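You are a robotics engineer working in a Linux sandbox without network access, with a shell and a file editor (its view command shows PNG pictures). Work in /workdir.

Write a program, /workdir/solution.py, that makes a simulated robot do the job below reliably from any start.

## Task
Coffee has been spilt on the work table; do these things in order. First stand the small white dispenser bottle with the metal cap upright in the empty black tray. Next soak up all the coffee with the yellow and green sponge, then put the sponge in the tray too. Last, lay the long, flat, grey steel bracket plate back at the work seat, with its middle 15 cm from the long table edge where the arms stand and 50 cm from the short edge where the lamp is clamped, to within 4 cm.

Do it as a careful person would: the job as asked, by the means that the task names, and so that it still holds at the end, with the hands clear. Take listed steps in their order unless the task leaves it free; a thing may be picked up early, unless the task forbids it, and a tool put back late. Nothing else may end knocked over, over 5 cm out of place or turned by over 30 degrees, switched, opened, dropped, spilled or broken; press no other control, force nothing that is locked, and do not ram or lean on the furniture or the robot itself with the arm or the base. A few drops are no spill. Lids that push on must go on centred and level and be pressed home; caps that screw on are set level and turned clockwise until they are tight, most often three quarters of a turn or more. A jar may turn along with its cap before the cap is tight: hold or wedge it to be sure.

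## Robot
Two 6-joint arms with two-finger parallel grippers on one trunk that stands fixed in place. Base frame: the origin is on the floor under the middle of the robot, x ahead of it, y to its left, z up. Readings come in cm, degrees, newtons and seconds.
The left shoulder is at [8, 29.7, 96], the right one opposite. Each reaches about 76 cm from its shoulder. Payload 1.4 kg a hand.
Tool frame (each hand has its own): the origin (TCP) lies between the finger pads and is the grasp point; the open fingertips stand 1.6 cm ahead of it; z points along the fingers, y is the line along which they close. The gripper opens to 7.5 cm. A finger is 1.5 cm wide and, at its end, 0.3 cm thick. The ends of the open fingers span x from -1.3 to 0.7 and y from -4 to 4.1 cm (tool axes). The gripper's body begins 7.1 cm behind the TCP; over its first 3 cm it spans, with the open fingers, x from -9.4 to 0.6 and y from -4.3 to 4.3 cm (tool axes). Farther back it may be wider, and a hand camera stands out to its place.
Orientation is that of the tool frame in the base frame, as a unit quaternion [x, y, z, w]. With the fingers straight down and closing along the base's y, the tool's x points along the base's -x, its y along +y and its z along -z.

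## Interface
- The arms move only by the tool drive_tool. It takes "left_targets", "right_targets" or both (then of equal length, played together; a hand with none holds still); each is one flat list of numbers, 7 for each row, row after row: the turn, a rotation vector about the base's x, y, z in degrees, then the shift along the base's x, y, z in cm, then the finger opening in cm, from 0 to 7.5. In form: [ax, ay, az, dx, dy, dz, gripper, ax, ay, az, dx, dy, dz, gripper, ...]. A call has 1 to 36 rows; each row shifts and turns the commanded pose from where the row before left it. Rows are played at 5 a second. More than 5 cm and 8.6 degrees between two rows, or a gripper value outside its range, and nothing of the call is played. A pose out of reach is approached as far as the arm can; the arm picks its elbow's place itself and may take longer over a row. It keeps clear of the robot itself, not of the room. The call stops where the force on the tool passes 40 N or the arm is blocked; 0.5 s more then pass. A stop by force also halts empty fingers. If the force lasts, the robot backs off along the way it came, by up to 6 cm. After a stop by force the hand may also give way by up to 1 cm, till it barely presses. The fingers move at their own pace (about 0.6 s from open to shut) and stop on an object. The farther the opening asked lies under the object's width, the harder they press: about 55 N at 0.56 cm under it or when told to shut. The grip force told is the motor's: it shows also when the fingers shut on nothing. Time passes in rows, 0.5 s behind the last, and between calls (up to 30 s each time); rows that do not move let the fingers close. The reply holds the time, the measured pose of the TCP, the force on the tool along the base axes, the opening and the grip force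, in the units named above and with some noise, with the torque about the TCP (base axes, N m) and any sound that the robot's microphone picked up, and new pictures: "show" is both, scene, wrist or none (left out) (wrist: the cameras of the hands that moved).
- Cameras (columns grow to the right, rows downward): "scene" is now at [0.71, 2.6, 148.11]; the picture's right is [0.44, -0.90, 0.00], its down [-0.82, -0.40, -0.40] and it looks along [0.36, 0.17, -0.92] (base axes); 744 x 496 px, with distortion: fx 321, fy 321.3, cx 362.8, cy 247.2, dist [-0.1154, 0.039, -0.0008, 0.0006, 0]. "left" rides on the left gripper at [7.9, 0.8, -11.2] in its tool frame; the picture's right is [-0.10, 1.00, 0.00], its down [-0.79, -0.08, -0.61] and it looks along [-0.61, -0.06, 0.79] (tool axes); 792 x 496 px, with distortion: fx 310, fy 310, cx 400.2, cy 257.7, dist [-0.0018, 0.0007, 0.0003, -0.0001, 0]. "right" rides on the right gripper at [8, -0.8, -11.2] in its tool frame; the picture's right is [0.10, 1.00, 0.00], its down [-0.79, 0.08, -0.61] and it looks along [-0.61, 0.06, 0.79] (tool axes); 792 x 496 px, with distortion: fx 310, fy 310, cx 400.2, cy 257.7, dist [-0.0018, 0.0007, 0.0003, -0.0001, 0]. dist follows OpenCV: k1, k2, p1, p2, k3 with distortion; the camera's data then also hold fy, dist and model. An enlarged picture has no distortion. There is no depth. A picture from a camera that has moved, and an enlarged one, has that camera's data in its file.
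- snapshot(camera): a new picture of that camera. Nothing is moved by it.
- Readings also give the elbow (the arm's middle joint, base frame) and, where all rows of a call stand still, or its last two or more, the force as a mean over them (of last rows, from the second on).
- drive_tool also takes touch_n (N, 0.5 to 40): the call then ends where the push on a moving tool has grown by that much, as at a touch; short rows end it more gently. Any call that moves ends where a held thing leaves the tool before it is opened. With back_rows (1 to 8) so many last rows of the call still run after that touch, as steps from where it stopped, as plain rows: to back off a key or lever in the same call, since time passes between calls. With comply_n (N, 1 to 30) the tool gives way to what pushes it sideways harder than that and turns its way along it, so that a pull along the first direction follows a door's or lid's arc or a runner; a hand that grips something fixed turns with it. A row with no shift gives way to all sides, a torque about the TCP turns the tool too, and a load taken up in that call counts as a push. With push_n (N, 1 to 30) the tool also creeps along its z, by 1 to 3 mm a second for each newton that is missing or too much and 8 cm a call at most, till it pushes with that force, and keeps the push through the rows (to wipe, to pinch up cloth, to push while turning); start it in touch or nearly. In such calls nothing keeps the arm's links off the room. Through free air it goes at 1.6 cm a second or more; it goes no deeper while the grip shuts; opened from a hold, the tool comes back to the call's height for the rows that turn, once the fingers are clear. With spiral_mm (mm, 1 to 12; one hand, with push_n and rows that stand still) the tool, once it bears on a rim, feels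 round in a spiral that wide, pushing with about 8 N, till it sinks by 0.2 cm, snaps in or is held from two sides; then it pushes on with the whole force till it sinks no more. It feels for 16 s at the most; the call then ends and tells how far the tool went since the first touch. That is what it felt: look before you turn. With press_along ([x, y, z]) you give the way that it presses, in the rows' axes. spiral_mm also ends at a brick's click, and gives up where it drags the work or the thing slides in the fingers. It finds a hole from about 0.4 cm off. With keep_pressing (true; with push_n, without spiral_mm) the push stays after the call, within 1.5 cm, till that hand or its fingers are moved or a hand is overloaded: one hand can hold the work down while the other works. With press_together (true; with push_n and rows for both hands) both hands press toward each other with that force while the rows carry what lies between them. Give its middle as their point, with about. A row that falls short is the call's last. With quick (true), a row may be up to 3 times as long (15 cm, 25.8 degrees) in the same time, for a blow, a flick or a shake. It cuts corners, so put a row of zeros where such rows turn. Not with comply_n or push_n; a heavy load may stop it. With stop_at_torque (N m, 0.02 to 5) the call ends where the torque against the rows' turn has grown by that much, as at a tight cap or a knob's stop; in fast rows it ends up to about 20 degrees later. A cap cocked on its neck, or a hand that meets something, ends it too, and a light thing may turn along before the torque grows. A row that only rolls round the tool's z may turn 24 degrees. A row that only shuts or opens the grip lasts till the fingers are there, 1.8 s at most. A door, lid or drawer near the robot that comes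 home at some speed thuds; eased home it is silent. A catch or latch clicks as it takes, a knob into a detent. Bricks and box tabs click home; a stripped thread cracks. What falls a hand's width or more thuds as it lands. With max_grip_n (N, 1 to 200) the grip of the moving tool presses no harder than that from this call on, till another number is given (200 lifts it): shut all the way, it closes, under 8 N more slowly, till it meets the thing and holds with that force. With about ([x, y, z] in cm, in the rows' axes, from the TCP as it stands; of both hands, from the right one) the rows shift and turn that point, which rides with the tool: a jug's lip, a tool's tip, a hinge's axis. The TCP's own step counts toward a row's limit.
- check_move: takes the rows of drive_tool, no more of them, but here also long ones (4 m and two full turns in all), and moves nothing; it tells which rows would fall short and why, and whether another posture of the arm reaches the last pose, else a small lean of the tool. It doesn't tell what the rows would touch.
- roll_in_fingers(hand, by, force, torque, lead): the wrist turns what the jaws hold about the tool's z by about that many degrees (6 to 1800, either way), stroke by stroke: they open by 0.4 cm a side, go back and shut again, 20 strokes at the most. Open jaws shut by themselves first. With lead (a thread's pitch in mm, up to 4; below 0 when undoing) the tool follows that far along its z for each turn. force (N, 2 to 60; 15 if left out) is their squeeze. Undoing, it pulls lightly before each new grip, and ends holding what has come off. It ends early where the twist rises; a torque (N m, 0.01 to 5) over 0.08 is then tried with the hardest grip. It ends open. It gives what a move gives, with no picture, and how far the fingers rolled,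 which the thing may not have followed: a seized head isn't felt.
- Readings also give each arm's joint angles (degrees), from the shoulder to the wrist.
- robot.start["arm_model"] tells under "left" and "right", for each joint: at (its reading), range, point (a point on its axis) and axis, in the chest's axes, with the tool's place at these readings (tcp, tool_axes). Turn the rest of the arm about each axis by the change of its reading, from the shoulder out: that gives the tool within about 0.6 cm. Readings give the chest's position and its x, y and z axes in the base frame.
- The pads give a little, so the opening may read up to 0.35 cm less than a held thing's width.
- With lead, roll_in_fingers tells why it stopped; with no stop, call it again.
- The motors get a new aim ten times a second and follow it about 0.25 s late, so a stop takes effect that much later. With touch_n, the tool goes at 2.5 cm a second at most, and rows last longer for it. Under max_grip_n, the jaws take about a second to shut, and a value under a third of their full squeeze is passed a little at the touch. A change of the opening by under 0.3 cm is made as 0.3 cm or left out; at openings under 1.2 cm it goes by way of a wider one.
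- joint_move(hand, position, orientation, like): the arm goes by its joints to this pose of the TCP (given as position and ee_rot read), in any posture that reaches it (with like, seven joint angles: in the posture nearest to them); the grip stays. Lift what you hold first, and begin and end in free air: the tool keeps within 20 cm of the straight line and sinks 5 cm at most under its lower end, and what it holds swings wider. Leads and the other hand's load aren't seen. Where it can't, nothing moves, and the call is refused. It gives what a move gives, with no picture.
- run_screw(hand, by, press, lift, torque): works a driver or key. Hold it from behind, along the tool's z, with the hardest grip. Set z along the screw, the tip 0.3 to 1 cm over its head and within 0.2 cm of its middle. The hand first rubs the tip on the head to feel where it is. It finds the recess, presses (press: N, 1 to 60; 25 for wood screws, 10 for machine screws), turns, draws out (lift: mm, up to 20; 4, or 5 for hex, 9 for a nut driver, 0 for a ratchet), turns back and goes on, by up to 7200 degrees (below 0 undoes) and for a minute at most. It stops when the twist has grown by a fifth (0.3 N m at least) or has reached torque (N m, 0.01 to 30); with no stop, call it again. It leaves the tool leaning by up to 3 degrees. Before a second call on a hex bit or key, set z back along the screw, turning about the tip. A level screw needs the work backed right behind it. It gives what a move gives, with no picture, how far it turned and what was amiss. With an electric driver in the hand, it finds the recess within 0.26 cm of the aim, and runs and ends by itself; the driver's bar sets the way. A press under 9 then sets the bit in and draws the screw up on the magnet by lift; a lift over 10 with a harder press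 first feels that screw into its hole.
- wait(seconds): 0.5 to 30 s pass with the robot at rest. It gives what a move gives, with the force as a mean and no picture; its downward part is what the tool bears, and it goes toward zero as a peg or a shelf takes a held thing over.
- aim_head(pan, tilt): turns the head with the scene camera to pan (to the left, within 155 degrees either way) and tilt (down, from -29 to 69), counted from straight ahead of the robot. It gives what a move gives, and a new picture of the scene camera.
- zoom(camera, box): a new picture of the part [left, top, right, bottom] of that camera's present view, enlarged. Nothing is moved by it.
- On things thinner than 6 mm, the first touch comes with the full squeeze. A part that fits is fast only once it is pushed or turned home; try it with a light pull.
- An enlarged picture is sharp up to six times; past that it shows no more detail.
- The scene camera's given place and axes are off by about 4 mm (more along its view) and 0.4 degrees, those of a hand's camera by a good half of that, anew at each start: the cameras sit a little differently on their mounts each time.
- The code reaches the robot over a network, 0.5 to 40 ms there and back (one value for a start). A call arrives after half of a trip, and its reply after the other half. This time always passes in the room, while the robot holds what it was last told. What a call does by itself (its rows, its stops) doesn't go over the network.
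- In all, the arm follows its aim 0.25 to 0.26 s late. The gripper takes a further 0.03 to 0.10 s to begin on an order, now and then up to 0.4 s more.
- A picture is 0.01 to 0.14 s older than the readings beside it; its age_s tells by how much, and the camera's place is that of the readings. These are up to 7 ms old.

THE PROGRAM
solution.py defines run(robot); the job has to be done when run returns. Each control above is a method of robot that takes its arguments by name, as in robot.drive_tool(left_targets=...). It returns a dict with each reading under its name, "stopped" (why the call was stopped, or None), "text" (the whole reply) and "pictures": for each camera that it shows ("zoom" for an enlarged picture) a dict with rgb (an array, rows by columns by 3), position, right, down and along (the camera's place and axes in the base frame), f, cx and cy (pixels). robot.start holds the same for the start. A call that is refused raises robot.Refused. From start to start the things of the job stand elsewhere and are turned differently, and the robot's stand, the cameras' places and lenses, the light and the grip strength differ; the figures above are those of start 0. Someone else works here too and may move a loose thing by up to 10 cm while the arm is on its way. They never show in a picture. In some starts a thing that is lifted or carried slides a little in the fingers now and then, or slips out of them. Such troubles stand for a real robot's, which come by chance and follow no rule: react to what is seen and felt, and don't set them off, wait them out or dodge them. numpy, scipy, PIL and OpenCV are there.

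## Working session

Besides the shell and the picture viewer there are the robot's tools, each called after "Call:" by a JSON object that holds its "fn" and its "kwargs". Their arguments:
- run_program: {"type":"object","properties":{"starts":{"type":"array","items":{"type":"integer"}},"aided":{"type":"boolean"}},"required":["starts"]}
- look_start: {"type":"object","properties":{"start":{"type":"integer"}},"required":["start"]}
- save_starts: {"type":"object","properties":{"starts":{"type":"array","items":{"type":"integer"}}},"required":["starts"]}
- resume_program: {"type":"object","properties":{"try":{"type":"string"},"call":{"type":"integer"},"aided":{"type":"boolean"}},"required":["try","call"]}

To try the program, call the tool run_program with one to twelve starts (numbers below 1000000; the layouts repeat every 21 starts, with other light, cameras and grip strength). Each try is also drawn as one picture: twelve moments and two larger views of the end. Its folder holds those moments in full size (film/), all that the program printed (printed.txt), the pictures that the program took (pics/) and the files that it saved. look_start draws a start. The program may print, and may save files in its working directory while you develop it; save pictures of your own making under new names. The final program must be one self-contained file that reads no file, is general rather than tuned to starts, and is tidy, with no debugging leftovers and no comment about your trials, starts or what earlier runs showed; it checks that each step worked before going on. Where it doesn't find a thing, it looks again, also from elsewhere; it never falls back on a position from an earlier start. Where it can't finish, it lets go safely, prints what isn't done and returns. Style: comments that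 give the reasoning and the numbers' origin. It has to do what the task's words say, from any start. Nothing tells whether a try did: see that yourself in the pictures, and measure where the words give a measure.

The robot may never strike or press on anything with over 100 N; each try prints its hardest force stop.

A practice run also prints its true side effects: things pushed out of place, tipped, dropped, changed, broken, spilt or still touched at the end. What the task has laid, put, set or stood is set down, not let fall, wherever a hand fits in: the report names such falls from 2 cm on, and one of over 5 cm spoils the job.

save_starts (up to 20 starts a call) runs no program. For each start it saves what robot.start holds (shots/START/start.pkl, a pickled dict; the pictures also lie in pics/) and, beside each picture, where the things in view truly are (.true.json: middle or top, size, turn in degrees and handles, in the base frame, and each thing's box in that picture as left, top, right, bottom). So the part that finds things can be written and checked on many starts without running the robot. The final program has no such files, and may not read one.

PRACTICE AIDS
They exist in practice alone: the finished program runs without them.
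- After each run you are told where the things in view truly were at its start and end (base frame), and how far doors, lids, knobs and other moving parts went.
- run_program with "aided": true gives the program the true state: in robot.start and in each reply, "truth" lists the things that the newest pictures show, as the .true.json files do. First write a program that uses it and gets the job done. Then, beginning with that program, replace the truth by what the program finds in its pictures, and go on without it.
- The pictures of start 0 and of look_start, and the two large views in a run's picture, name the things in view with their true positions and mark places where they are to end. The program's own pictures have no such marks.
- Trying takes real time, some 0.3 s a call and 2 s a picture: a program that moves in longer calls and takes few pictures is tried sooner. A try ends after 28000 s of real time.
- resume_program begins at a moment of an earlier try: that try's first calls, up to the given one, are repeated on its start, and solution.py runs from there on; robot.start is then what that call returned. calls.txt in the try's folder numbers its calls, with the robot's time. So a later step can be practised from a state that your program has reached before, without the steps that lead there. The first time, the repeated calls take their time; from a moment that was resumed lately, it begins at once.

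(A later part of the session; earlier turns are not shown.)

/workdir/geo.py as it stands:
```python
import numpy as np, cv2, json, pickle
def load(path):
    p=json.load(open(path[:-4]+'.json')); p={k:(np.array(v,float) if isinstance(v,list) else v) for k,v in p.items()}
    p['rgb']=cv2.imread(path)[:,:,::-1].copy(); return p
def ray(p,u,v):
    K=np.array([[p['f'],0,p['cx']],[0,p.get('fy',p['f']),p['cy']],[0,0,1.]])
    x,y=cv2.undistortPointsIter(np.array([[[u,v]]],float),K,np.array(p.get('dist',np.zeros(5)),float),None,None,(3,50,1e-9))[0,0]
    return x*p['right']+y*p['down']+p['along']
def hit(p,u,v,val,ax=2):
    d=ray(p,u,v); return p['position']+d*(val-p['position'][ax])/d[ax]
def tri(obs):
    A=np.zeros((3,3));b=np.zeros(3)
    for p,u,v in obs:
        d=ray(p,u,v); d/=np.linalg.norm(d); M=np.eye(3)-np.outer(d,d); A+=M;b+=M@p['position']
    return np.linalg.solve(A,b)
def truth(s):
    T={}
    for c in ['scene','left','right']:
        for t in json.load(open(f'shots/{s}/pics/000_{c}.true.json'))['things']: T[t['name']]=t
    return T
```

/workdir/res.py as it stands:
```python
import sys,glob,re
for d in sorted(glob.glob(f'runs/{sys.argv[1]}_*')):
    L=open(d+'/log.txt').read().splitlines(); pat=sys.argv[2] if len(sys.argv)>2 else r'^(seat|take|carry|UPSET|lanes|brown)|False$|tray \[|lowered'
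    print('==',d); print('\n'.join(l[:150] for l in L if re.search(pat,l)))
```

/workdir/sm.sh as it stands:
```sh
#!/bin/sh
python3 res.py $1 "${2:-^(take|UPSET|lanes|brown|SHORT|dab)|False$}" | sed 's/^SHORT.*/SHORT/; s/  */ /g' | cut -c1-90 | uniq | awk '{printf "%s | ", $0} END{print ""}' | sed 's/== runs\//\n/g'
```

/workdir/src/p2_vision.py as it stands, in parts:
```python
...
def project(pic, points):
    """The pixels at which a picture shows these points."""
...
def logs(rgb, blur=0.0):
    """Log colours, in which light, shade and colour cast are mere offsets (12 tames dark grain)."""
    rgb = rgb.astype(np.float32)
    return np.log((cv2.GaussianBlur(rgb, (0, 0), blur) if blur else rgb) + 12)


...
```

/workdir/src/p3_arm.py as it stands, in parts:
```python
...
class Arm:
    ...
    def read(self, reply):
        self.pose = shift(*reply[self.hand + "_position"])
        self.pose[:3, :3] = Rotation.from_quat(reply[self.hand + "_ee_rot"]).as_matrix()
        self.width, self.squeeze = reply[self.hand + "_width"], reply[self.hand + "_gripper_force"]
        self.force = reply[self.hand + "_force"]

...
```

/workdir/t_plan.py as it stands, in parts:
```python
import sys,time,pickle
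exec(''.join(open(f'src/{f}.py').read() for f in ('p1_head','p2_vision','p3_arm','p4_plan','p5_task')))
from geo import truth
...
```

Call:
{"fn": "run_program", "kwargs": {"starts": [129,131,146,137,138,144]}}

```text
start 129: the program ran to its end; ended at 382 s after 353 calls; force stops 0; side effects: none; picture: runs/019_start129/film.png
truly, at the start (base frame, cm): alcohol dispenser middle [36.6, -26.4, 79.6], turned -77.0 degrees; parts tray top [50.0, 2.2, 75.4], turned -90.0 degrees; sponge middle [44.0, 28.2, 76.6]; steel bracket middle [29.9, -7.2, 75.1], turned 62.0 degrees; stained table front top [25.0, 17.0, 75.0], turned -90.0 degrees; lamp switch middle [42.5, -23.6, 78.2], turned to 12.0 degrees (shut -12.0, open 12.0); black parts tray middle [50.0, 2.2, 76.1], turned -90.0 degrees; pliers middle [29.9, 47.8, 75.8], turned -178.0 degrees; insulating tape middle [65.0, 15.2, 75.9], turned -90.0 degrees; torch middle [67.0, 3.2, 77.2], turned -90.0 degrees; mobile phone middle [67.0, -21.8, 75.4], turned 0.0 degrees
truly, at the end (base frame, cm): alcohol dispenser middle [47.3, -4.7, 80.0], turned -93.0 degrees; parts tray top [49.3, 2.1, 75.4], turned -89.0 degrees; sponge middle [49.9, 5.7, 77.0]; steel bracket middle [29.5, 19.6, 75.1], turned 48.0 degrees; stained table front top [25.0, 17.0, 75.0], turned -90.0 degrees; keyboard flat lead end middle [37.0, 61.4, 78.3], turned to -0.0 degrees (shut -25.0, open 150.0); keyboard flat lead middle [31.7, 59.6, 77.7], turned to -0.1 degrees (shut -25.0, open 150.0); big flat screwdriver middle [31.3, 76.0, 77.0], turned 65.0 degrees; pliers middle [29.9, 47.8, 75.8], turned -178.0 degrees; laptop top case middle [32.1, 74.0, 75.6], turned -90.0 degrees; new laptop keyboard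 middle [35.2, 74.3, 75.6], turned -90.0 degrees; steel pry tool middle [45.4, 70.6, 75.4], turned -92.0 degrees; silicone repair mat middle [40.7, 73.3, 75.4], turned -90.0 degrees; tweezers arm middle [52.1, 65.4, 76.1], turned to -0.0 degrees (shut 0.0, open 3.0); steel tweezers middle [52.0, 64.9, 75.6], turned -94.0 degrees; black plastic strip middle [47.2, 76.8, 75.7], turned -106.0 degrees
truly, parts that move: lamp switch turns from -12 (shut) to 12 (open) degrees: 12 at the start, 12 to 12 on the way, 12 at the end; tweezers arm turns from 0 (shut) to 3 (open) degrees: -0 at the start, -0 to -0 on the way, -0 at the end; keyboard flat lead end turns from -25 (shut) to 150 (open) degrees: -0 at the start, -0 to -0 on the way, -0 at the end; keyboard flat lead turns from -25 (shut) to 150 (open) degrees: -0.1 at the start, -0.1 to -0.1 on the way, -0.1 at the end
Beginning the step again: the bracket is not in the fingers
The job is done.

start 131: the program ran to its end; ended at 392 s after 350 calls; force stops 0; side effects: none; picture: runs/019_start131/film.png
truly, at the start (base frame, cm): alcohol dispenser middle [54.7, -24.9, 79.6], turned -117.0 degrees; parts tray top [44.3, -3.4, 75.4], turned -159.0 degrees; sponge middle [54.0, 23.7, 76.6]; steel bracket middle [27.4, -22.0, 75.1], turned -89.0 degrees; stained table front top [25.0, 12.0, 75.0], turned -90.0 degrees; pliers middle [29.9, 42.8, 75.8], turned -178.0 degrees; black parts tray middle [44.3, -3.4, 76.1], turned -159.0 degrees; lamp switch middle [42.5, -28.6, 78.2], turned to 12.0 degrees (shut -12.0, open 12.0); insulating tape middle [65.0, 12.2, 75.9], turned -90.0 degrees; torch middle [67.0, 0.2, 77.2], turned -90.0 degrees; small screwdriver middle [56.1, 55.5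, 76.7], turned 84.0 degrees
truly, at the end (base frame, cm): alcohol dispenser middle [50.4, -1.5, 80.0], turned -69.0 degrees; parts tray top [44.3, -3.4, 75.4], turned -159.0 degrees; sponge middle [40.9, -4.3, 77.0]; steel bracket middle [29.7, 14.6, 75.1], turned -143.0 degrees; stained table front top [25.0, 12.0, 75.0], turned -90.0 degrees; keyboard flat lead end middle [37.0, 56.4, 78.3], turned to -0.0 degrees (shut -25.0, open 150.0); keyboard flat lead middle [31.7, 54.6, 77.7], turned to -0.1 degrees (shut -25.0, open 150.0); big flat screwdriver middle [31.3, 71.0, 77.0], turned 65.0 degrees; new laptop keyboard middle [35.2, 69.3, 75.6], turned -90.0 degrees; laptop top case middle [32.1, 69.0, 75.6], turned -90.0 degrees; steel pry tool middle [45.4, 65.6, 75.4], turned -92.0 degrees; silicone repair mat middle [40.7, 68.3, 75.4], turned -90.0 degrees; black plastic strip middle [47.2, 71.8, 75.7], turned -106.0 degrees; tweezers arm middle [52.0, 60.4, 76.1], turned to -0.0 degrees (shut 0.0, open 3.0); steel tweezers middle [52.0, 59.9, 75.6], turned -94.0 degrees; pliers middle [29.9, 42.8, 75.8], turned -178.0 degrees
truly, parts that move: lamp switch turns from -12 (shut) to 12 (open) degrees: 12 at the start, 12 to 12 on the way, 12 at the end; tweezers arm turns from 0 (shut) to 3 (open) degrees: -0 at the start, -0 to -0 on the way, -0 at the end; keyboard flat lead end turns from -25 (shut) to 150 (open) degrees: -0 at the start, -0 to -0 on the way, -0 at the end; keyboard flat lead turns from -25 (shut) to 150 (open) degrees: -0.1 at the start, -0.1 to -0.1 on the way, -0.1 at the end
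The job is done.

start 146: the program ran to its end; ended at 395 s after 383 calls; force stops 0; side effects: none; picture: runs/019_start146/film.png
truly, at the start (base frame, cm): alcohol dispenser middle [66.3, -8.3, 79.6], turned -18.0 degrees; parts tray top [61.1, 13.9, 75.4], turned 1.0 degrees; sponge middle [39.7, 33.5, 76.6]; steel bracket middle [35.3, -12.6, 75.1], turned 128.0 degrees; stained table front top [35.0, 17.0, 75.0], turned -90.0 degrees; lamp switch middle [52.5, -23.6, 78.2], turned to 12.0 degrees (shut -12.0, open 12.0); pliers middle [39.9, 47.8, 75.8], turned -178.0 degrees; keyboard flat lead middle [41.7, 59.6, 77.7], turned to -0.1 degrees (shut -25.0, open 150.0); black parts tray middle [61.1, 13.9, 76.1], turned 1.0 degrees; keyboard flat lead end middle [47.0, 61.4, 78.3], turned to -0.0 degrees (shut -25.0, open 150.0)
truly, at the end (base frame, cm): alcohol dispenser middle [54.5, 10.1, 80.0], turned 29.0 degrees; parts tray top [60.7, 14.0, 75.4], turned 2.0 degrees; sponge middle [63.9, 16.7, 77.0]; steel bracket middle [39.6, 18.3, 75.1], turned 142.0 degrees; stained table front top [35.0, 17.0, 75.0], turned -90.0 degrees; keyboard flat lead middle [41.7, 59.6, 77.7], turned to -0.1 degrees (shut -25.0, open 150.0); keyboard flat lead end middle [47.0, 61.4, 78.3], turned to -0.0 degrees (shut -25.0, open 150.0); big flat screwdriver middle [41.3, 76.0, 77.0], turned 65.0 degrees; pliers middle [39.9, 47.8, 75.8], turned -178.0 degrees; laptop top case middle [42.1, 74.0, 75.6], turned -90.0 degrees; new laptop keyboard middle [45.2, 74.3, 75.6], turned -90.0 degrees; silicone repair mat middle [50.7, 73.3, 75.4], turned -90.0 degrees; steel pry tool middle [55.4, 70.6, 75.4], turned -92.0 degrees; tweezers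 arm middle [62.1, 65.4, 76.1], turned to -0.0 degrees (shut 0.0, open 3.0); black plastic strip middle [57.2, 76.8, 75.7], turned -106.0 degrees; steel tweezers middle [62.0, 64.9, 75.6], turned -94.0 degrees
truly, parts that move: lamp switch turns from -12 (shut) to 12 (open) degrees: 12 at the start, 12 to 12 on the way, 12 at the end; keyboard flat lead turns from -25 (shut) to 150 (open) degrees: -0.1 at the start, -0.1 to -0.1 on the way, -0.1 at the end; keyboard flat lead end turns from -25 (shut) to 150 (open) degrees: -0 at the start, -0 to -0 on the way, -0 at the end; tweezers arm turns from 0 (shut) to 3 (open) degrees: -0 at the start, -0 to -0 on the way, -0 at the end
The job is done.

start 137: the program ran to its end; ended at 378 s after 384 calls; force stops 0; side effects: none; picture: runs/019_start137/film.png
truly, at the start (base frame, cm): alcohol dispenser middle [62.9, -16.0, 79.6], turned -73.0 degrees; parts tray top [57.8, 12.1, 75.4], turned 76.0 degrees; sponge middle [62.0, 34.2, 76.6]; steel bracket middle [47.6, -7.9, 75.1], turned -74.0 degrees; stained table front top [35.0, 12.0, 75.0], turned -90.0 degrees; lamp switch middle [52.5, -28.5, 78.2], turned to 12.0 degrees (shut -12.0, open 12.0); black parts tray middle [57.8, 12.1, 76.1], turned 76.0 degrees; pliers middle [39.9, 42.8, 75.8], turned -178.0 degrees; keyboard flat lead middle [41.7, 54.7, 77.7], turned to -0.1 degrees (shut -25.0, open 150.0); keyboard flat lead end middle [47.0, 56.5, 78.3], turned to -0.0 degrees (shut -25.0, open 150.0); insulating tape middle [75.0, 23.7, 75.9], turned -90.0 degrees
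truly, at the end (base frame, cm): alcohol dispenser middle [56.3, 5.5, 80.0], turned -27.0 degrees; parts tray top [57.8, 12.1, 75.4], turned 76.0 degrees; sponge middle [59.1, 16.6, 77.0]; steel bracket middle [38.8, 15.3, 75.1], turned -59.0 degrees; stained table front top [35.0, 12.0, 75.0], turned -90.0 degrees; keyboard flat lead middle [41.7, 54.7, 77.7], turned to -0.1 degrees (shut -25.0, open 150.0); big flat screwdriver middle [41.3, 71.0, 77.0], turned 65.0 degrees; keyboard flat lead end middle [47.0, 56.5, 78.3], turned to -0.0 degrees (shut -25.0, open 150.0); laptop top case middle [42.1, 69.0, 75.6], turned -90.0 degrees; new laptop keyboard middle [45.2, 69.3, 75.6], turned -90.0 degrees; pliers middle [39.9, 42.8, 75.8], turned -178.0 degrees; silicone repair mat middle [50.7, 68.3, 75.4], turned -90.0 degrees; steel pry tool middle [55.4, 65.6, 75.4], turned -92.0 degrees; black plastic strip middle [57.2, 71.9, 75.7], turned -106.0 degrees; plastic chip middle [59.4, 66.6, 75.3], turned -82.0 degrees; tweezers arm middle [62.0, 60.4, 76.1], turned to -0.0 degrees (shut 0.0, open 3.0)
truly, parts that move: lamp switch turns from -12 (shut) to 12 (open) degrees: 12 at the start, 12 to 12 on the way, 12 at the end; keyboard flat lead turns from -25 (shut) to 150 (open) degrees: -0.1 at the start, -0.1 to -0.1 on the way, -0.1 at the end; keyboard flat lead end turns from -25 (shut) to 150 (open) degrees: -0 at the start, -0 to -0 on the way, -0 at the end; tweezers arm turns from 0 (shut) to 3 (open) degrees: -0 at the start, -0 to -0 on the way, -0 at the end
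Beginning the step again: the bracket is no longer where it was
The job is done.

start 138: the program ran to its end; ended at 389 s after 352 calls; force stops 0; side effects: none; picture: runs/019_start138/film.png
truly, at the start (base frame, cm): alcohol dispenser middle [56.9, -20.5, 79.6], turned -22.0 degrees; parts tray top [56.9, 4.2, 75.4], turned 88.0 degrees; sponge middle [43.2, 32.1, 76.6]; steel bracket middle [26.0, -12.4, 75.1], turned -95.0 degrees; stained table front top [30.0, 12.0, 75.0], turned -90.0 degrees; pliers middle [34.9, 42.8, 75.8], turned -178.0 degrees; lamp switch middle [47.5, -28.6, 78.2], turned to 12.0 degrees (shut -12.0, open 12.0); black parts tray middle [56.9, 4.2, 76.1], turned 88.0 degrees; keyboard flat lead middle [36.7, 54.6, 77.7], turned to -0.1 degrees (shut -25.0, open 150.0); keyboard flat lead end middle [42.0, 56.4, 78.3], turned to -0.0 degrees (shut -25.0, open 150.0); insulating tape middle [73.8, 17.0, 75.9], turned -90.0 degrees
truly, at the end (base frame, cm): alcohol dispenser middle [57.5, -3.6, 80.0], turned 1.0 degrees; parts tray top [56.9, 4.2, 75.4], turned 88.0 degrees; sponge middle [57.3, 8.2, 77.0]; steel bracket middle [34.6, 15.0, 75.1], turned -94.0 degrees; stained table front top [30.0, 12.0, 75.0], turned -90.0 degrees; keyboard flat lead middle [36.7, 54.6, 77.7], turned to -0.1 degrees (shut -25.0, open 150.0); keyboard flat lead end middle [42.0, 56.4, 78.3], turned to -0.0 degrees (shut -25.0, open 150.0); big flat screwdriver middle [36.3, 71.0, 77.0], turned 65.0 degrees; laptop top case middle [37.1, 69.0, 75.6], turned -90.0 degrees; new laptop keyboard middle [40.2, 69.3, 75.6], turned -90.0 degrees; pliers middle [34.9, 42.8, 75.8], turned -178.0 degrees; silicone repair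 mat middle [45.7, 68.3, 75.4], turned -90.0 degrees; steel pry tool middle [50.4, 65.6, 75.4], turned -92.0 degrees; black plastic strip middle [52.2, 71.8, 75.7], turned -106.0 degrees; plastic chip middle [54.5, 66.6, 75.3], turned -82.0 degrees; tweezers arm middle [57.0, 60.4, 76.1], turned to -0.0 degrees (shut 0.0, open 3.0)
truly, parts that move: lamp switch turns from -12 (shut) to 12 (open) degrees: 12 at the start, 12 to 12 on the way, 12 at the end; keyboard flat lead turns from -25 (shut) to 150 (open) degrees: -0.1 at the start, -0.1 to -0.1 on the way, -0.1 at the end; keyboard flat lead end turns from -25 (shut) to 150 (open) degrees: -0 at the start, -0 to -0 on the way, -0 at the end; tweezers arm turns from 0 (shut) to 3 (open) degrees: -0 at the start, -0 to -0 on the way, -0 at the end
The job is done.

start 144: the program ran to its end; ended at 403 s after 364 calls; force stops 0; side effects: none; picture: runs/019_start144/film.png
truly, at the start (base frame, cm): alcohol dispenser middle [39.0, -1.0, 79.6], turned 175.0 degrees; parts tray top [51.7, 15.1, 75.4], turned -168.0 degrees; sponge middle [49.4, 36.7, 76.6]; steel bracket middle [25.4, 1.0, 75.1], turned -132.0 degrees; stained table front top [30.0, 17.0, 75.0], turned -90.0 degrees; lamp switch middle [47.5, -23.6, 78.2], turned to 12.0 degrees (shut -12.0, open 12.0); pliers middle [34.9, 47.8, 75.8], turned -178.0 degrees; keyboard flat lead middle [36.7, 59.6, 77.7], turned to -0.1 degrees (shut -25.0, open 150.0); black parts tray middle [51.7, 15.1, 76.1], turned -168.0 degrees; keyboard flat lead end middle [42.0, 61.4, 78.3], turned to -0.0 degrees (shut -25.0, open 150.0)
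truly, at the end (base frame, cm): alcohol dispenser middle [57.0, 16.5, 80.0], turned -166.0 degrees; parts tray top [51.7, 15.1, 75.4], turned -168.0 degrees; sponge middle [47.4, 15.2, 77.0]; steel bracket middle [32.8, 20.6, 75.1], turned 160.0 degrees; stained table front top [30.0, 17.0, 75.0], turned -90.0 degrees; keyboard flat lead middle [36.7, 59.6, 77.7], turned to -0.1 degrees (shut -25.0, open 150.0); keyboard flat lead end middle [42.0, 61.4, 78.3], turned to -0.0 degrees (shut -25.0, open 150.0); big flat screwdriver middle [36.3, 76.0, 77.0], turned 65.0 degrees; pliers middle [34.9, 47.8, 75.8], turned -178.0 degrees; laptop top case middle [37.1, 74.0, 75.6], turned -90.0 degrees; new laptop keyboard middle [40.2, 74.3, 75.6], turned -90.0 degrees; steel pry tool middle [50.4, 70.6, 75.4], turned -92.0 degrees; silicone repair mat middle [45.7, 73.3, 75.4], turned -90.0 degrees; tweezers arm middle [57.1, 65.4, 76.1], turned to -0.0 degrees (shut 0.0, open 3.0); steel tweezers middle [57.0, 64.9, 75.6], turned -94.0 degrees; black plastic strip middle [52.2, 76.8, 75.7], turned -106.0 degrees
truly, parts that move: lamp switch turns from -12 (shut) to 12 (open) degrees: 12 at the start, 12 to 12 on the way, 12 at the end; keyboard flat lead turns from -25 (shut) to 150 (open) degrees: -0.1 at the start, -0.1 to -0.1 on the way, -0.1 at the end; keyboard flat lead end turns from -25 (shut) to 150 (open) degrees: -0 at the start, -0 to -0 on the way, -0 at the end; tweezers arm turns from 0 (shut) to 3 (open) degrees: -0 at the start, -0 to -0 on the way, -0 at the end; kitchen scale tare button slides from 0 (shut) to 2 (open) mm: -0 at the start, -0 to -0 on the way, -0 at the end
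The job is done.
```

```bash
cd /workdir; ./sm.sh 019; for s in 129 137; do echo "=== $s"; awk '/take bracket/{c++} c==1' runs/019_start$s/log.txt | head -42 | cut -c1-130 | sed 's/  */ /g'; done
```

```text
019_start129 | take bottle right 30 | take sponge left 0 | lanes 24 0.997 -60 | brown 0 [] | take bracket left 0 | UPSET the bracket is not in the fingers | take bracket left 10 | 
019_start131 | take bottle right 40 | take sponge left 35 | lanes 21 0.989 -105 | brown 13 [[20.8, 14.7], [20.9, 14.8], [21.1, 15.0], [21.2, 15.1]] | dab [24. 15.4] -135 [ 2.5 -4.3] | brown 0 [] | take bracket right 0 | 
019_start137 | take bottle right 45 | take sponge left 40 | lanes 26 1.0 90 | brown 0 [] | take bracket right 30 |  sight 0.05 False | UPSET the bracket is no longer where it was | take bracket right 30 | 
019_start138 | take bottle right 55 |  sight None False | take sponge left 35 | lanes 27 1.0 75 | brown 2 [[32.8, 5.1], [33.0, 5.1]] | dab [31.9 4.1] 45 [-2.5 4.3] | brown 0 [] | take bracket left 0 | 
019_start144 | take bottle left 30 | take sponge left 10 | lanes 21 0.843 165 | brown 6 [[37.6, 15.6], [37.6, 15.9], [37.7, 15.7]] | dab [33.6 15.7] -165 [-2.5 -4.3] | brown 0 [] | take bracket left 0 | 
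019_start146 | take bottle right 50 | SHORT | take sponge left 35 | lanes 25 1.0 90 | brown 0 [] | take bracket right 35 | 
=== 129
take bracket left 0
 . l 23 [30.2 -6.9 86.5] [ 0.6 -1. 0.6 -0.2 0.5 0.9] 6.18 [-6.4, 9.1, -0.9]
 . l 1 [30.2 -7. 86.5] [ 0.6 -1. 0.6 -0.2 0.5 0.9] 6.18 [-4.4, 5.7, -0.3]
 . l 2 [30.3 -7.7 85.7] [-0. -0.1 -0.4 -0.1 -0.2 0.1] 6.18 [-5.4, 10.5, -0.7]
 sight -0.16 [ 0.9 4.1 0.8 -0.6 1.3 -0.2]
 off 9.0 1.11
 . l 6 [30. -6.9 80.8] [-0.5 -0.5 -0.6 -0.1 -0.6 0.3] 6.18 [0.5, -0.2, 1.2]
 . l 2 [30.2 -6.4 80.4] [ 0. 0.1 -0.1 0. -0.1 -0.1] 6.18 [2.2, -4.7, 0.8]
 sight -0.14 [ 0.5 -0.2 0.4 0.5 0.1 0. ]
 off 4.2 0.35
 . l 3 [30.3 -6.2 77.5] [ 0.2 0.7 -0.1 -0.2 0. -0.1] 6.18 [-5.1, 5.6, 1.4]
 . l 1 [30.4 -6.2 77.3] [-0.1 0.3 -0. -0. -0.1 -0.2] 6.18 [0.6, -0.9, -0.4]
 . l 1 [30.5 -6.1 77.3] [ 0.2 0. -0.1 0. 0. -0.3] 6.18 [1.6, -2.5, -0.2]
 . l 1 [30.4 -6. 77.2] [ 0.4 0.2 0.1 -0. 0.2 -0.3] 6.18 [3.1, -4.9, -1.0]
 . l 1 [30.4 -5.9 77.3] [ 0.1 0.1 0.1 -0.1 0.2 -0.3] 6.18 [7.5, -10.4, -2.5]
 . l 1 [30.3 -5.9 77.5] [ 0.4 0.2 0.1 -0.1 0.2 -0. ] 6.18 [-4.5, 6.7, -1.3]
 . l 1 [30.7 -6.5 78.1] [-0.5 -0.5 0.1 0.3 -0.3 0.5] 6.18 [-1.7, 1.4, -0.7]
 sight -0.16 [-0.2 0.2 -0.1 0.2 -0.2 0.1]
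 off 1.2 0.05
 . l 1 [30.4 -6.2 77.6] [ 0. -0.2 -0.1 -0.1 0. 0.5] 6.18 [-4.7, 5.1, -0.2]
 . l 1 [30.5 -6.2 77.6] [-0.1 -0.2 -0. 0. 0. 0.8] 6.18 [-3.3, 4.9, 0.4]
 . l 1 [30.6 -6.3 77.5] [-0.4 -0.1 0.1 0.1 -0.1 1.2] 6.18 [0.7, -1.5, 0.6]
 . l 1 [30.5 -6.3 77.1] [ 0. 0.2 0.1 0.1 -0.1 1.1] 6.18 [-3.3, 4.0, 1.5]
 at [-0.19 0.04 -0.24 0.03 -0.09 -0.6 ]
 . l 3 [30.6 -6.4 77.1] [-0.6 -0.1 0.1 0.1 -0.3 1.2] 0.0 [2.3, -3.4, 1.4]
 bias [0. 1.1]
UPSET the bracket is not in the fingers
 . l 3 [30.6 -6.4 77.1] [-0.6 -0.1 0.1 0.1 -0.3 1.2] 0.0 [3.2, -4.8, 1.8]
 . l 3 [30.6 -6.4 77. ] [-0.7 -0.2 0.1 0.2 -0.3 1. ] 6.18 [-0.6, 0.2, 0.7]
 . l 11 [31.1 -6.5 85.8] [ 0.9 0.7 0.1 -0.1 0. -0.2] 6.18 [-1.8, 1.6, -3.1]
 . l 23 [34.6 60.3 95.8] [ 0.1 -0.2 -0.2 -0.1 -0.4 0.8] 6.18 [-7.2, -9.3, -3.4]
found bracket [30.1 -6.3 74.9] 151
 fit tray scene 0.9
found tray [49.6 2.1 74.3] 91
 fit bottle scene 0.82
found bottle [47.1 -4.6 75.4] 87
 fit sponge scene 0.96
found sponge [49.7 5.7 75.1] 93
=== 137
take bracket right 30
 . r 4 [ 26.9 -38.4 95.6] [-1.6 -1.2 1. 0.4 0.7 0.5] 6.19 [-2.8, 0.3, -1.0]
 . r 1 [ 26.9 -38.4 95.6] [-1.5 -1.2 1. 0.4 0.7 0.5] 6.19 [-2.7, 0.1, -0.9]
 . r 12 [43.2 -8.7 85.4] [ 0.3 -1.8 -0. 0.3 0.4 0.9] 6.19 [-5.1, -3.9, 0.8]
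 . r 1 [43.2 -8.7 85.4] [ 0.3 -1.8 -0. 0.3 0.4 0.9] 6.19 [-3.1, -3.0, 0.6]
 . r 2 [43.2 -8.8 84.8] [ 0.1 -1.2 0.2 0.3 0.2 0.3] 6.19 [-0.4, 0.8, 2.1]
 sight None [ 1.6 0.7 -2.4 0.2 0. -0.1]
 off 9.0 -0.19
 . r 5 [45.3 -8.3 80.3] [-0.7 -0.4 0.9 -0. 0.1 -0.1] 6.19 [-2.6, -1.2, 1.7]
 sight 0.05 False
UPSET the bracket is no longer where it was
 . r 3 [44.4 -8.3 82.3] [-0.1 -0.4 0.5 0.5 0.4 -0.6] 6.19 [4.7, 1.5, -1.9]
 . r 1 [44.4 -8.3 82.3] [-0.1 -0.4 0.5 0.5 0.4 -0.6] 6.19 [4.5, 1.6, -1.1]
 . r 13 [ 26.8 -38.6 94.6] [-0.5 -0.5 0.5 0.3 0.5 -0.4] 6.19 [-3.3, 1.5, -2.5]
 . r 4 [ 20.1 -45.8 94.7] [-0.8 -0.1 0.5 0.6 0.2 -0.3] 6.19 [2.4, -1.5, 0.8]
found bracket [39.3 -6.8 74.4] 25
 fit tray scene 0.64
found tray [57.3 11.6 75.1] 76
 fit bottle scene 0.81
found bottle [55.5 5.6 75.4] 63
 fit sponge scene 0.97
found sponge [58.5 16.6 75.1] 168
```

View /workdir/runs/019_start129/film.png

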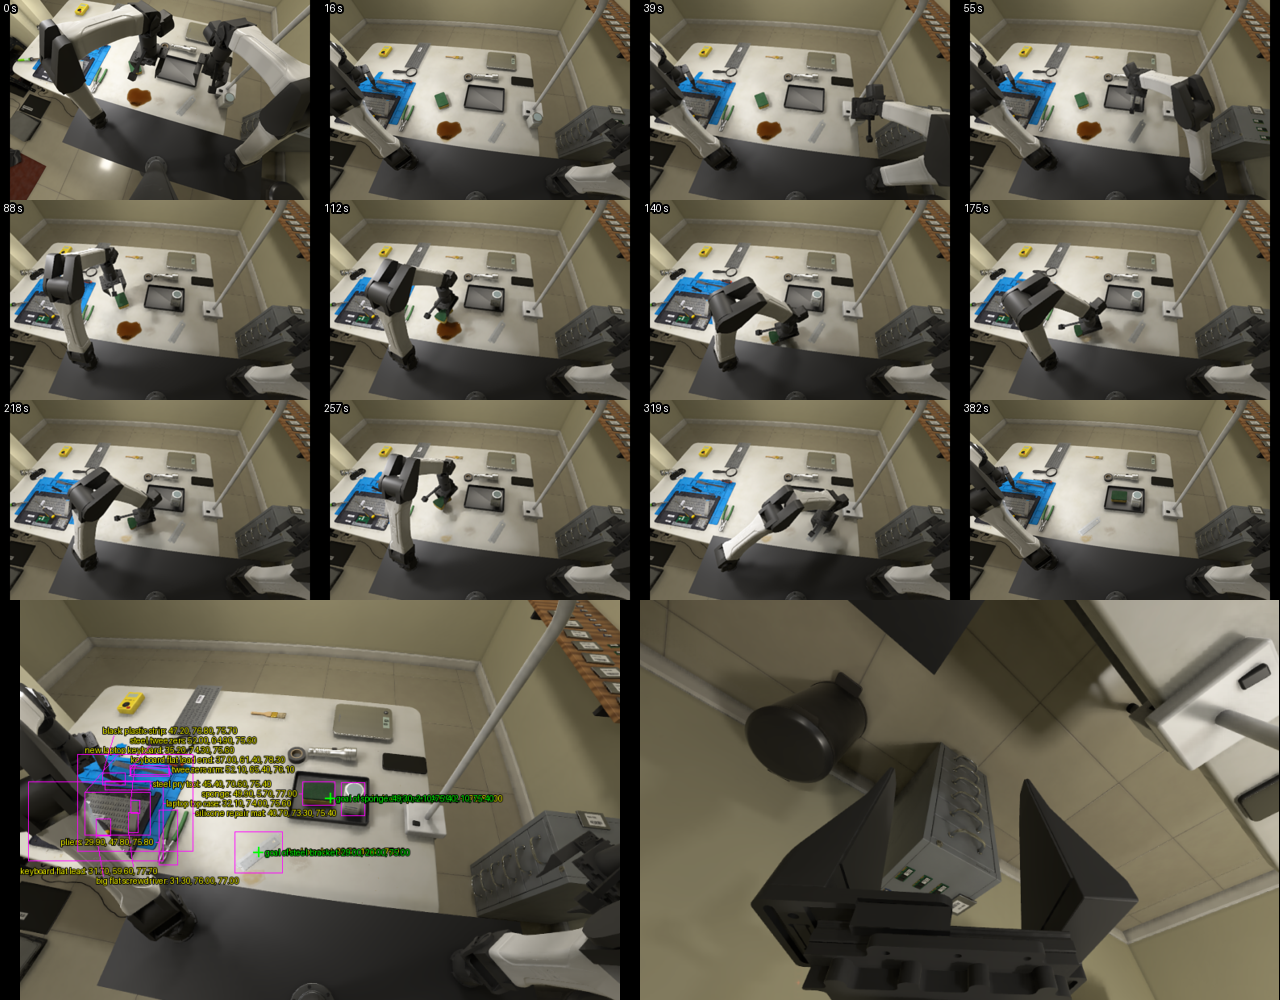

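```bash
cd /workdir && ls runs/019_start129 && cat > film.py <<'E'
"""before/after top views of the spill for each start of a run (raw + tint)"""
import glob,re,sys,numpy as np,cv2
from geo import *
exec(''.join(open(f'src/{f}.py').read() for f in ('p1_head','p2_vision')))
cols=[]
for d in sorted(glob.glob(f'runs/{sys.argv[1]}_*')):
    s=int(d.split('start')[-1]); c=np.array(truth(s%21)['stained table front']['top'])+[1.5,1,0]
    fs=sorted(glob.glob(d+'/pics/*_zoom.png'),key=lambda f:int(re.findall(r'(\d+)_zoom',f)[0]))
    P=[]
    for f in fs:
        j=json.load(open(f[:-4]+'.json'))
        if j['position'][2]>140: P.append((f,{k:(np.array(v,float) if isinstance(v,list) else v) for k,v in j.items()}))
    mid=[f for f,p in P if p['f']>1300 and np.hypot(*(hit(p,372,250,75)-c)[:2])<4.5]
    # the last one before the final surveys' look at the bracket
    nums=[int(re.findall(r'(\d+)_zoom',f)[0]) for f in mid]; allz={int(re.findall(r'(\d+)_zoom',f)[0]) for f in fs}
    lone=[f for f,n in zip(mid,nums) if n-1 not in allz and n+1 not in allz and n>60]
    X,Y=np.meshgrid(c[0]+np.arange(10,-10,-0.1),c[1]+np.arange(11,-11,-0.1),indexing='ij'); ims=[]
    for f in (P[0][0],(lone or mid)[-1]):
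        p=load(f); uv=project(p,np.dstack([X,Y,np.full(X.shape,75.)])).astype(np.float32)
        ims.append(cv2.remap(cv2.GaussianBlur(p['rgb'],(0,0),1.0)[:,:,::-1],uv[...,0],uv[...,1],1))
    L=logs(ims[1],1.0); t=L[...,2]-L[...,0]; t-=np.median(t[ims[1].sum(-1)>0])
    ims.append(cv2.applyColorMap(np.uint8(np.clip((t+0.05)/0.4,0,1)*255),cv2.COLORMAP_INFERNO))
    cv2.putText(ims[0],str(s),(3,16),0,.6,(0,0,255),2); cols.append(np.vstack(ims))
cv2.imwrite('v/a.png',np.hstack(cols))
E
python3 film.py 019; grep -A1 -B3 SHORT runs/019_start146/log.txt | cut -c1-200
```

```text
calls.txt
film
film.png
log.txt
pics
printed.txt
solution.py
  fit bottle right 0.73
  sight -0.04 [-0.2  0.  -3.   0.  -0.   0. ]
  off 4.4 0.04
SHORT out of reach, approached as far as the arm can: row 3 (row 3: the arm is stretched; short by 0.7 cm and 0.0 degrees)
    . r 5 [65.5 -7.8 82.1] [ 0.   0.2 -0.3  0.  -0.1 -0.3] 7.51 [-4.9, -2.1, -0.1]
SHORT out of reach, approached as far as the arm can: row 1 (row 1: the arm is stretched; short by 0.6 cm and 0.0 degrees)
    . r 3 [65.6 -7.9 81.9] [-0.1  0.3 -0.6  0.1 -0.3 -0.5] 7.51 [-2.8, 0.2, 1.2]
--
  at [ 0.07 -0.44 -0.09  2.02 -0.34 -1.27]
    . r 3 [65.4 -7.7 82. ] [-0.2  0.  -0.  -0.   0.  -0.4] 5.64 [7.2, 2.6, 0.2]
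  bias [1. 1.]
SHORT out of reach, approached as far as the arm can: row 4 (row 4: the arm is stretched; short by 0.7 cm and 0.0 degrees)
    . r 6 [64.8 -8.  83.5] [-0.6  1.7  0.  -0.7 -0.3 -0.8] 5.64 [0.9, 0.5, -0.6]
SHORT out of reach, approached as far as the arm can: row 2 (row 2: the arm is stretched; short by 0.7 cm and 0.0 degrees)
    . r 3 [64.2 -8.2 82.6] [-1.5  3.5  0.  -1.3 -0.6 -2.3] 5.64 [2.9, 1.1, -3.1]
    . r 2 [63.9 -8.4 83.7] [-1.5  3.9  0.1 -1.6 -0.7 -2.5] 5.64 [0.1, -1.5, -4.4]
SHORT out of reach, approached as far as the arm can: row 1 (row 1: the arm is stretched; short by 0.8 cm and 1.0 degrees)
    . r 5 [63.9 -8.4 83.4] [-0.  -0.1 -0.   0.1  0.  -0.3] 5.64 [1.4, 0.2, -3.3]
SHORT out of reach, approached as far as the arm can: row 3 (row 3: the arm is stretched; short by 0.8 cm and 1.0 degrees)
    . r 5 [64.5 -8.1 84.3] [ 0.3 -0.3  0.  -0.   0.  -0.3] 5.64 [0.9, 0.1, -4.9]
SHORT out of reach, approached as far as the arm can: row 3 (row 3: the arm is stretched; short by 0.9 cm and 1.0 degrees)
    . r 3 [65.  -7.8 86. ] [ 0.7 -0.8  0.3 -0.2  0.   0.4] 5.64 [0.8, -0.3, -3.0]
```

View /workdir/v/a.png

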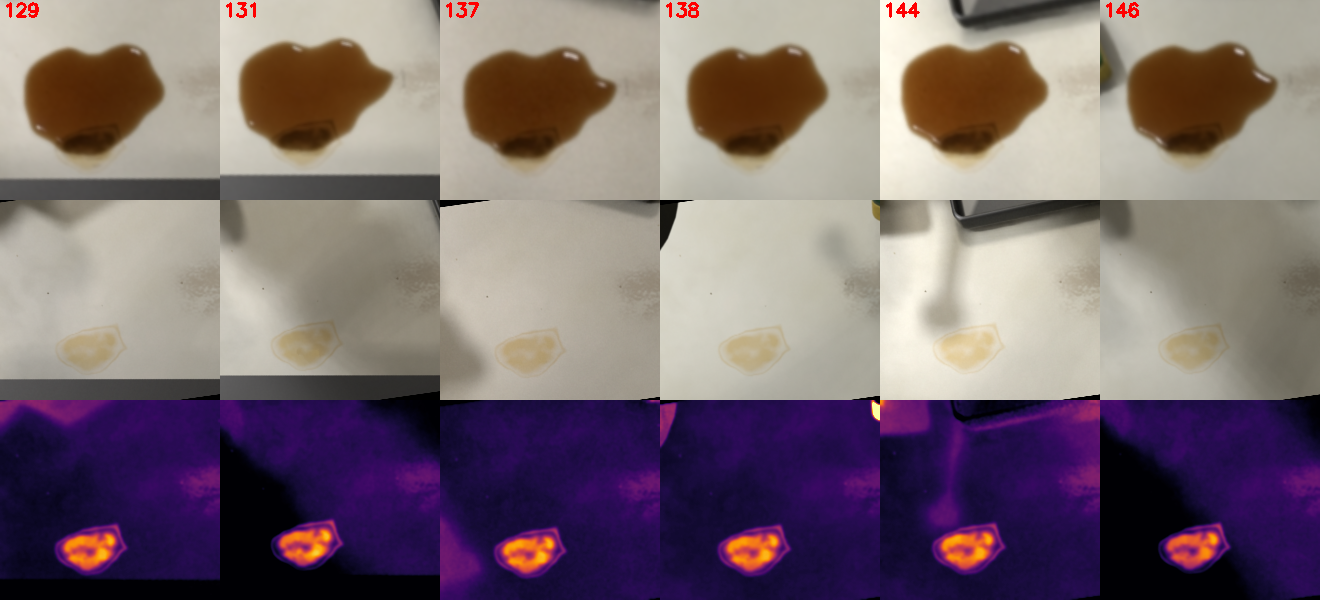

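```bash
cd /workdir && python3 - <<'E'
import glob,re
for d in sorted(glob.glob('runs/01[5679]_*')):
    L=open(d+'/log.txt').read().splitlines(); held=None; o=[]
    for l in L:
        if l.startswith('take'): name=l.split()[1]
        if l.startswith('  bias'): held=name
        if l.startswith('  lowered'): held=None; o.append('low'+l.split()[1])
        if held and l.startswith('  sight'):
            m=re.search(r'\[(.*)\]',l)
            if m: v=[float(x) for x in m[1].split()]; o.append('%s %.0f°%.1f'%(held[:2],sum(x*x for x in v[:3])**.5,sum(x*x for x in v[3:])**.5))
            else: o.append(held[:2]+' none')
    print(d[5:],' | '.join(o))
E
```

```text
015_start15 bo 1°0.2 | bo none | low75.44 | low75.04 | br 1°0.3 | br none | low74.5
015_start18 bo 0°0.2 | bo 1°0.1 | low75.86 | low75.75 | br 0°0.1 | br 0°0.1 | low74.8
015_start5 bo none | bo 4°2.0 | low74.64 | low74.33 | low75.57 | br 0°0.2 | br 1°0.1 | low76.03
015_start7 bo 0°0.1 | bo 0°0.1 | low75.73 | low75.39 | br 0°0.1 | br 0°0.0 | low74.83
016_start48 bo 2°0.1 | bo 0°0.3 | low75.71 | low75.42
016_start52 bo 4°0.2 | bo 0°0.1 | low75.61 | low75.33 | br 0°0.2 | br 0°0.0 | low74.36
016_start53 bo 1°1.1 | bo 1°0.9 | low75.59 | low75.61 | br none | br none | low75.32
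016_start54 bo none | bo 1°0.3 | low75.87 | low76.6 | br 0°0.2 | br 0°0.0 | low74.42
016_start56 bo 5°0.7 | bo 3°0.8 | low76.63 | low75.68 | br 0°0.1 | br 0°0.1 | low75.48
016_start62 bo 1°0.5 | bo 5°0.8 | low76.39 | low76.45 | br 0°0.4 | br 0°0.0 | low75.81
017_start104 bo 2°0.9 | bo none | low75.35 | low75.92 | br 0°0.1 | br 0°0.0 | low74.54
017_start108 bo 3°0.2 | bo 5°0.4 | low75.76 | low74.57 | low74.49 | low76.09 | br 0°0.1 | br 0°0.0 | low74.9
017_start110 bo 2°0.4 | bo 2°0.4 | low75.66 | low76.09 | br 3°0.7 | br 0°0.2 | br 0°0.2
017_start111 bo 0°0.0 | bo 3°0.3 | low75.91 | low75.88 | br 0°0.1 | br 1°0.1 | low75.39
017_start112 bo 1°0.1 | bo 4°1.2 | low75.42 | low76.56 | br 1°0.5 | br 1°0.0 | low75.32
017_start116 bo 0°0.1 | bo 0°0.2 | low75.64 | low76.42 | br 0°0.2 | br 0°0.0 | low75.25
017_start117 bo 1°0.2 | bo 2°0.7 | low75.1 | low75.89 | br 1°0.1 | br 0°0.1 | low74.31
017_start123 bo 1°0.4 | bo 0°0.1 | low75.83 | low75.21 | br 1°0.1 | br 1°0.1 | low74.76
019_start129 bo 4°0.1 | bo 2°0.2 | low76.51 | low75.15 | br 4°1.5 | br 0°0.5 | br 0°0.2 | br 1°0.2 | br 1°0.1 | low74.92
019_start131 bo 2°0.2 | bo 0°0.1 | low75.73 | low75.5 | br 0°0.2 | br 1°0.1 | low76.12
019_start137 bo 1°0.4 | bo 2°0.1 | low75.61 | low75.76 | br 0°0.1 | br 0°0.0 | low75.22
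019_start138 bo none | bo 3°0.3 | low75.79 | low76.01 | br 1°0.2 | br 1°0.0 | low74.28
019_start144 bo 5°1.1 | bo 3°0.5 | low74.84 | low75.27 | br 0°0.1 | br 1°0.1 | low74.96
019_start146 bo 2°0.6 | bo 2°0.7 | low75.32 | low75.87 | br 0°0.1 | br 0°0.0 | low75.72
```

```bash
cd /workdir && for s in 129 146; do grep -nE "found tray|  tray|^carry|^take|lowered" runs/019_start$s/log.txt | cut -c1-70; echo; done; awk '/^carry sponge/{c++} c==2' runs/019_start129/log.txt | head -40 | cut -c1-130 | sed 's/  */ /g'
```

```text
14:found tray [50.2  2.2 74.4] 90
18:take bottle right 30
49:carry bottle [47.8 -3.8 75.4] 0
62:  tray [-0.2  0.8 -0.2 -0.2 -0.  -0.5]
75:  lowered 76.51
84:found tray [50.3  2.2 74.3] 90
91:found tray [50.3  2.2 74.3] 90
95:take sponge left 0
364:carry sponge [37.9 32.1 75. ] -60
373:carry sponge [50.3  6.2 75.4] 90
393:  tray [ 0.2  0.6 -0.4 -0.1 -0.  -0.5]
408:  lowered 75.15
415:found tray [49.6  2.1 74.3] 91
421:found tray [49.6  2.1 74.3] 91
426:take bracket left 0
459:found tray [49.6  2.1 74.3] 91
464:take bracket left 10
497:carry bracket [28.9 20.1 75. ] 140
515:  lowered 74.92
521:found tray [49.6  2.1 74.3] 91
527:found tray [49.6  2.1 74.3] 91

14:found tray [61.5 13.5 74.4] 1
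18:take bottle right 50
70:carry bottle [55.6 10.9 75.4] 106
78:  tray [ 0.   0.  -0.4 -0.5 -0.2  0. ]
93:  lowered 75.32
104:found tray [61.5 13.5 74.4] 1
111:found tray [61.5 13.5 74.4] 1
118:take sponge left 35
402:carry sponge [48.1 31.6 75. ] 120
413:carry sponge [64.5 16.1 75.4] -179
422:  tray [ 0.4  0.4  0.3 -0.2 -0.2 -0.3]
439:  lowered 75.87
446:found tray [61.1 13.6 74.5] 2
455:found tray [61.1 13.6 74.4] 2
463:take bracket right 35
489:carry bracket [39.1 19.6 75. ] -130
505:  lowered 75.72
513:found tray [61.1 13.6 74.4] 3
533:found tray [61.1 13.6 74.5] 3

carry sponge [50.3 6.2 75.4] 90
 . l 3 [39. 30.4 81.1] [-1.1 -0.7 -0.3 0.2 -0.2 0. ] 4.17 [-4.1, 1.2, 0.4]
 . l 3 [39.7 29.1 81. ] [-0.7 -0.8 -0.2 0.2 -0.1 -0.1] 4.17 [-8.1, 1.5, 0.7]
 . l 3 [40.4 27.7 81.2] [-0.3 -1.1 -0.4 0.2 -0.1 0. ] 4.17 [-3.0, 0.9, 1.0]
 . l 3 [41.1 26.3 81.2] [-0.6 -0.8 -0.3 0.3 -0.1 0. ] 4.17 [-4.6, -0.2, 0.8]
 . l 3 [41.6 24.9 81.2] [-0. -1.1 -0.2 0.2 -0.1 0. ] 4.17 [-4.8, 1.6, 0.0]
 . l 3 [42.3 23.3 81.3] [-0.1 -1. -0.2 0.2 -0.2 0.1] 4.17 [-6.6, 2.3, -0.6]
 . l 3 [43. 22. 81.3] [ 0.1 -1.3 -0.4 0.2 -0.1 0.1] 4.17 [-6.1, 1.5, -0.6]
 . l 3 [43.7 20.5 81.2] [ 0. -1.3 -0.2 0.3 -0.2 -0. ] 4.17 [-0.7, 1.3, 0.8]
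 . l 3 [44.4 19.1 81.2] [ 0.3 -1.1 -0.2 0.3 -0.1 -0. ] 4.17 [0.8, 0.4, -0.2]
 . l 3 [45. 17.6 81.2] [ 0.6 -1.1 0. 0.2 -0.2 -0. ] 4.17 [-6.1, 1.7, 0.2]
 . l 3 [45.7 16.3 81.2] [ 0.6 -0.8 -0.4 0.3 -0. -0.1] 4.17 [-5.8, 1.8, -0.4]
 . l 3 [46.3 14.8 81.3] [ 0.7 -0.9 0.1 0.2 -0.1 0. ] 4.17 [-9.7, 3.7, -0.1]
 . l 3 [47. 13.3 81.3] [ 0.8 -0.8 -0.2 0.3 -0.2 -0.1] 4.17 [-8.3, 5.0, 0.1]
 . l 3 [47.5 11.9 81.4] [ 0.9 -0.7 -0.4 0.1 -0.2 0. ] 4.17 [-3.9, 2.0, -1.3]
 . l 3 [48.3 10.5 81.5] [ 1. -0.6 -0.3 0.3 -0.2 0.1] 4.17 [-7.0, 2.3, 0.5]
 . l 3 [48.9 9. 81.5] [ 1. -0.4 -0.1 0.2 -0.2 0.1] 4.17 [-1.5, 1.4, -0.4]
 . l 3 [49.5 7.6 81.5] [ 1. -0.1 -0.3 0.2 -0.2 0.1] 4.17 [-8.9, 4.3, -0.1]
 . l 3 [50.3 6. 81.4] [ 0.8 0.1 -0. 0.3 -0.4 -0. ] 4.17 [1.4, 0.2, -0.6]
 fit tray scene 0.8
 tray [ 0.2 0.6 -0.4 -0.1 -0. -0.5]
 . l 4 [50.5 5.9 79.6] [ 0.7 -0.5 -0.1 0.5 -0.5 0.5] 4.17 [-0.2, 0.9, 1.5]
 . l 2 [49.7 6.4 78. ] [ 0.8 0.7 0.2 -0.4 0. -1. ] 4.17 [-3.8, 0.4, 0.3]
 . l 2 [49.9 6.2 78.6] [ 0. 0.6 -0.1 -0.1 -0.1 -0.5] 4.17 [8.6, -4.4, -2.6]
 . l 1 [50. 6.3 78.9] [-0.1 -0. -0.1 -0. -0. -0.2] 4.17 [4.2, -2.5, -1.8]
 . l 1 [50.1 6.3 78.9] [-0.3 -0.2 -0.1 0. -0.1 0.2] 4.17 [2.0, -1.6, -1.3]
 . l 1 [50.1 6.3 78.8] [-0.1 -0.2 0.1 0. -0. 0.6] 4.17 [1.4, -1.1, 0.1]
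 . l 1 [50.2 6.3 78.8] [-0.2 -0.6 -0.1 0.2 -0.1 1. ] 4.17 [5.4, -2.3, -0.4]
 . l 1 [50.1 6.4 78.6] [-0. -0.1 0.1 0.1 -0. 1.1] 4.17 [1.1, -2.0, 0.4]
 . l 1 [50.1 6.4 78.4] [-0.1 -0.5 0.1 0.1 -0. 1.3] 4.17 [-0.1, -0.1, 0.7]
 . l 1 [50. 6.5 77.7] [ 0.2 0.3 0. -0.1 0.2 1.1] 4.17 [0.6, -0.5, 0.8]
 . l 1 [50. 6.4 77.5] [ 0.1 0.2 -0. 0. 0.1 1.2] 4.17 [3.0, -0.8, -0.1]
 . l 1 [50.1 6.4 77.3] [-0. -0.1 0.1 0.1 0. 1.5] 4.17 [-1.0, -0.4, 1.5]
 . l 1 [50.1 6.3 77.1] [-0.2 -0.4 -0.1 0.1 -0. 1.6] 4.17 [2.6, -0.4, 2.6]
 . l 1 [50.1 6.3 77. ] [-0.2 -0.3 -0.1 0.1 -0.1 2. ] 4.17 [-2.5, 1.0, 3.2]
 lowered 75.15
 . l 3 [50.9 6. 77.2] [-1.1 -2.1 0.1 0.9 -0.3 2.1] 7.47 [-2.2, 1.3, 4.3]
 . l 12 [49.9 6.9 85.7] [ 0.8 2.1 -0. -0.7 0. -0.4] 7.47 [-1.4, 0.3, -1.7]
 . l 19 [34.4 60.7 96.1] [ 1.2 0.4 0.5 -0.3 0. 1.1] 7.47 [-7.0, -7.2, -3.5]
 fit sponge scene 0.96
```

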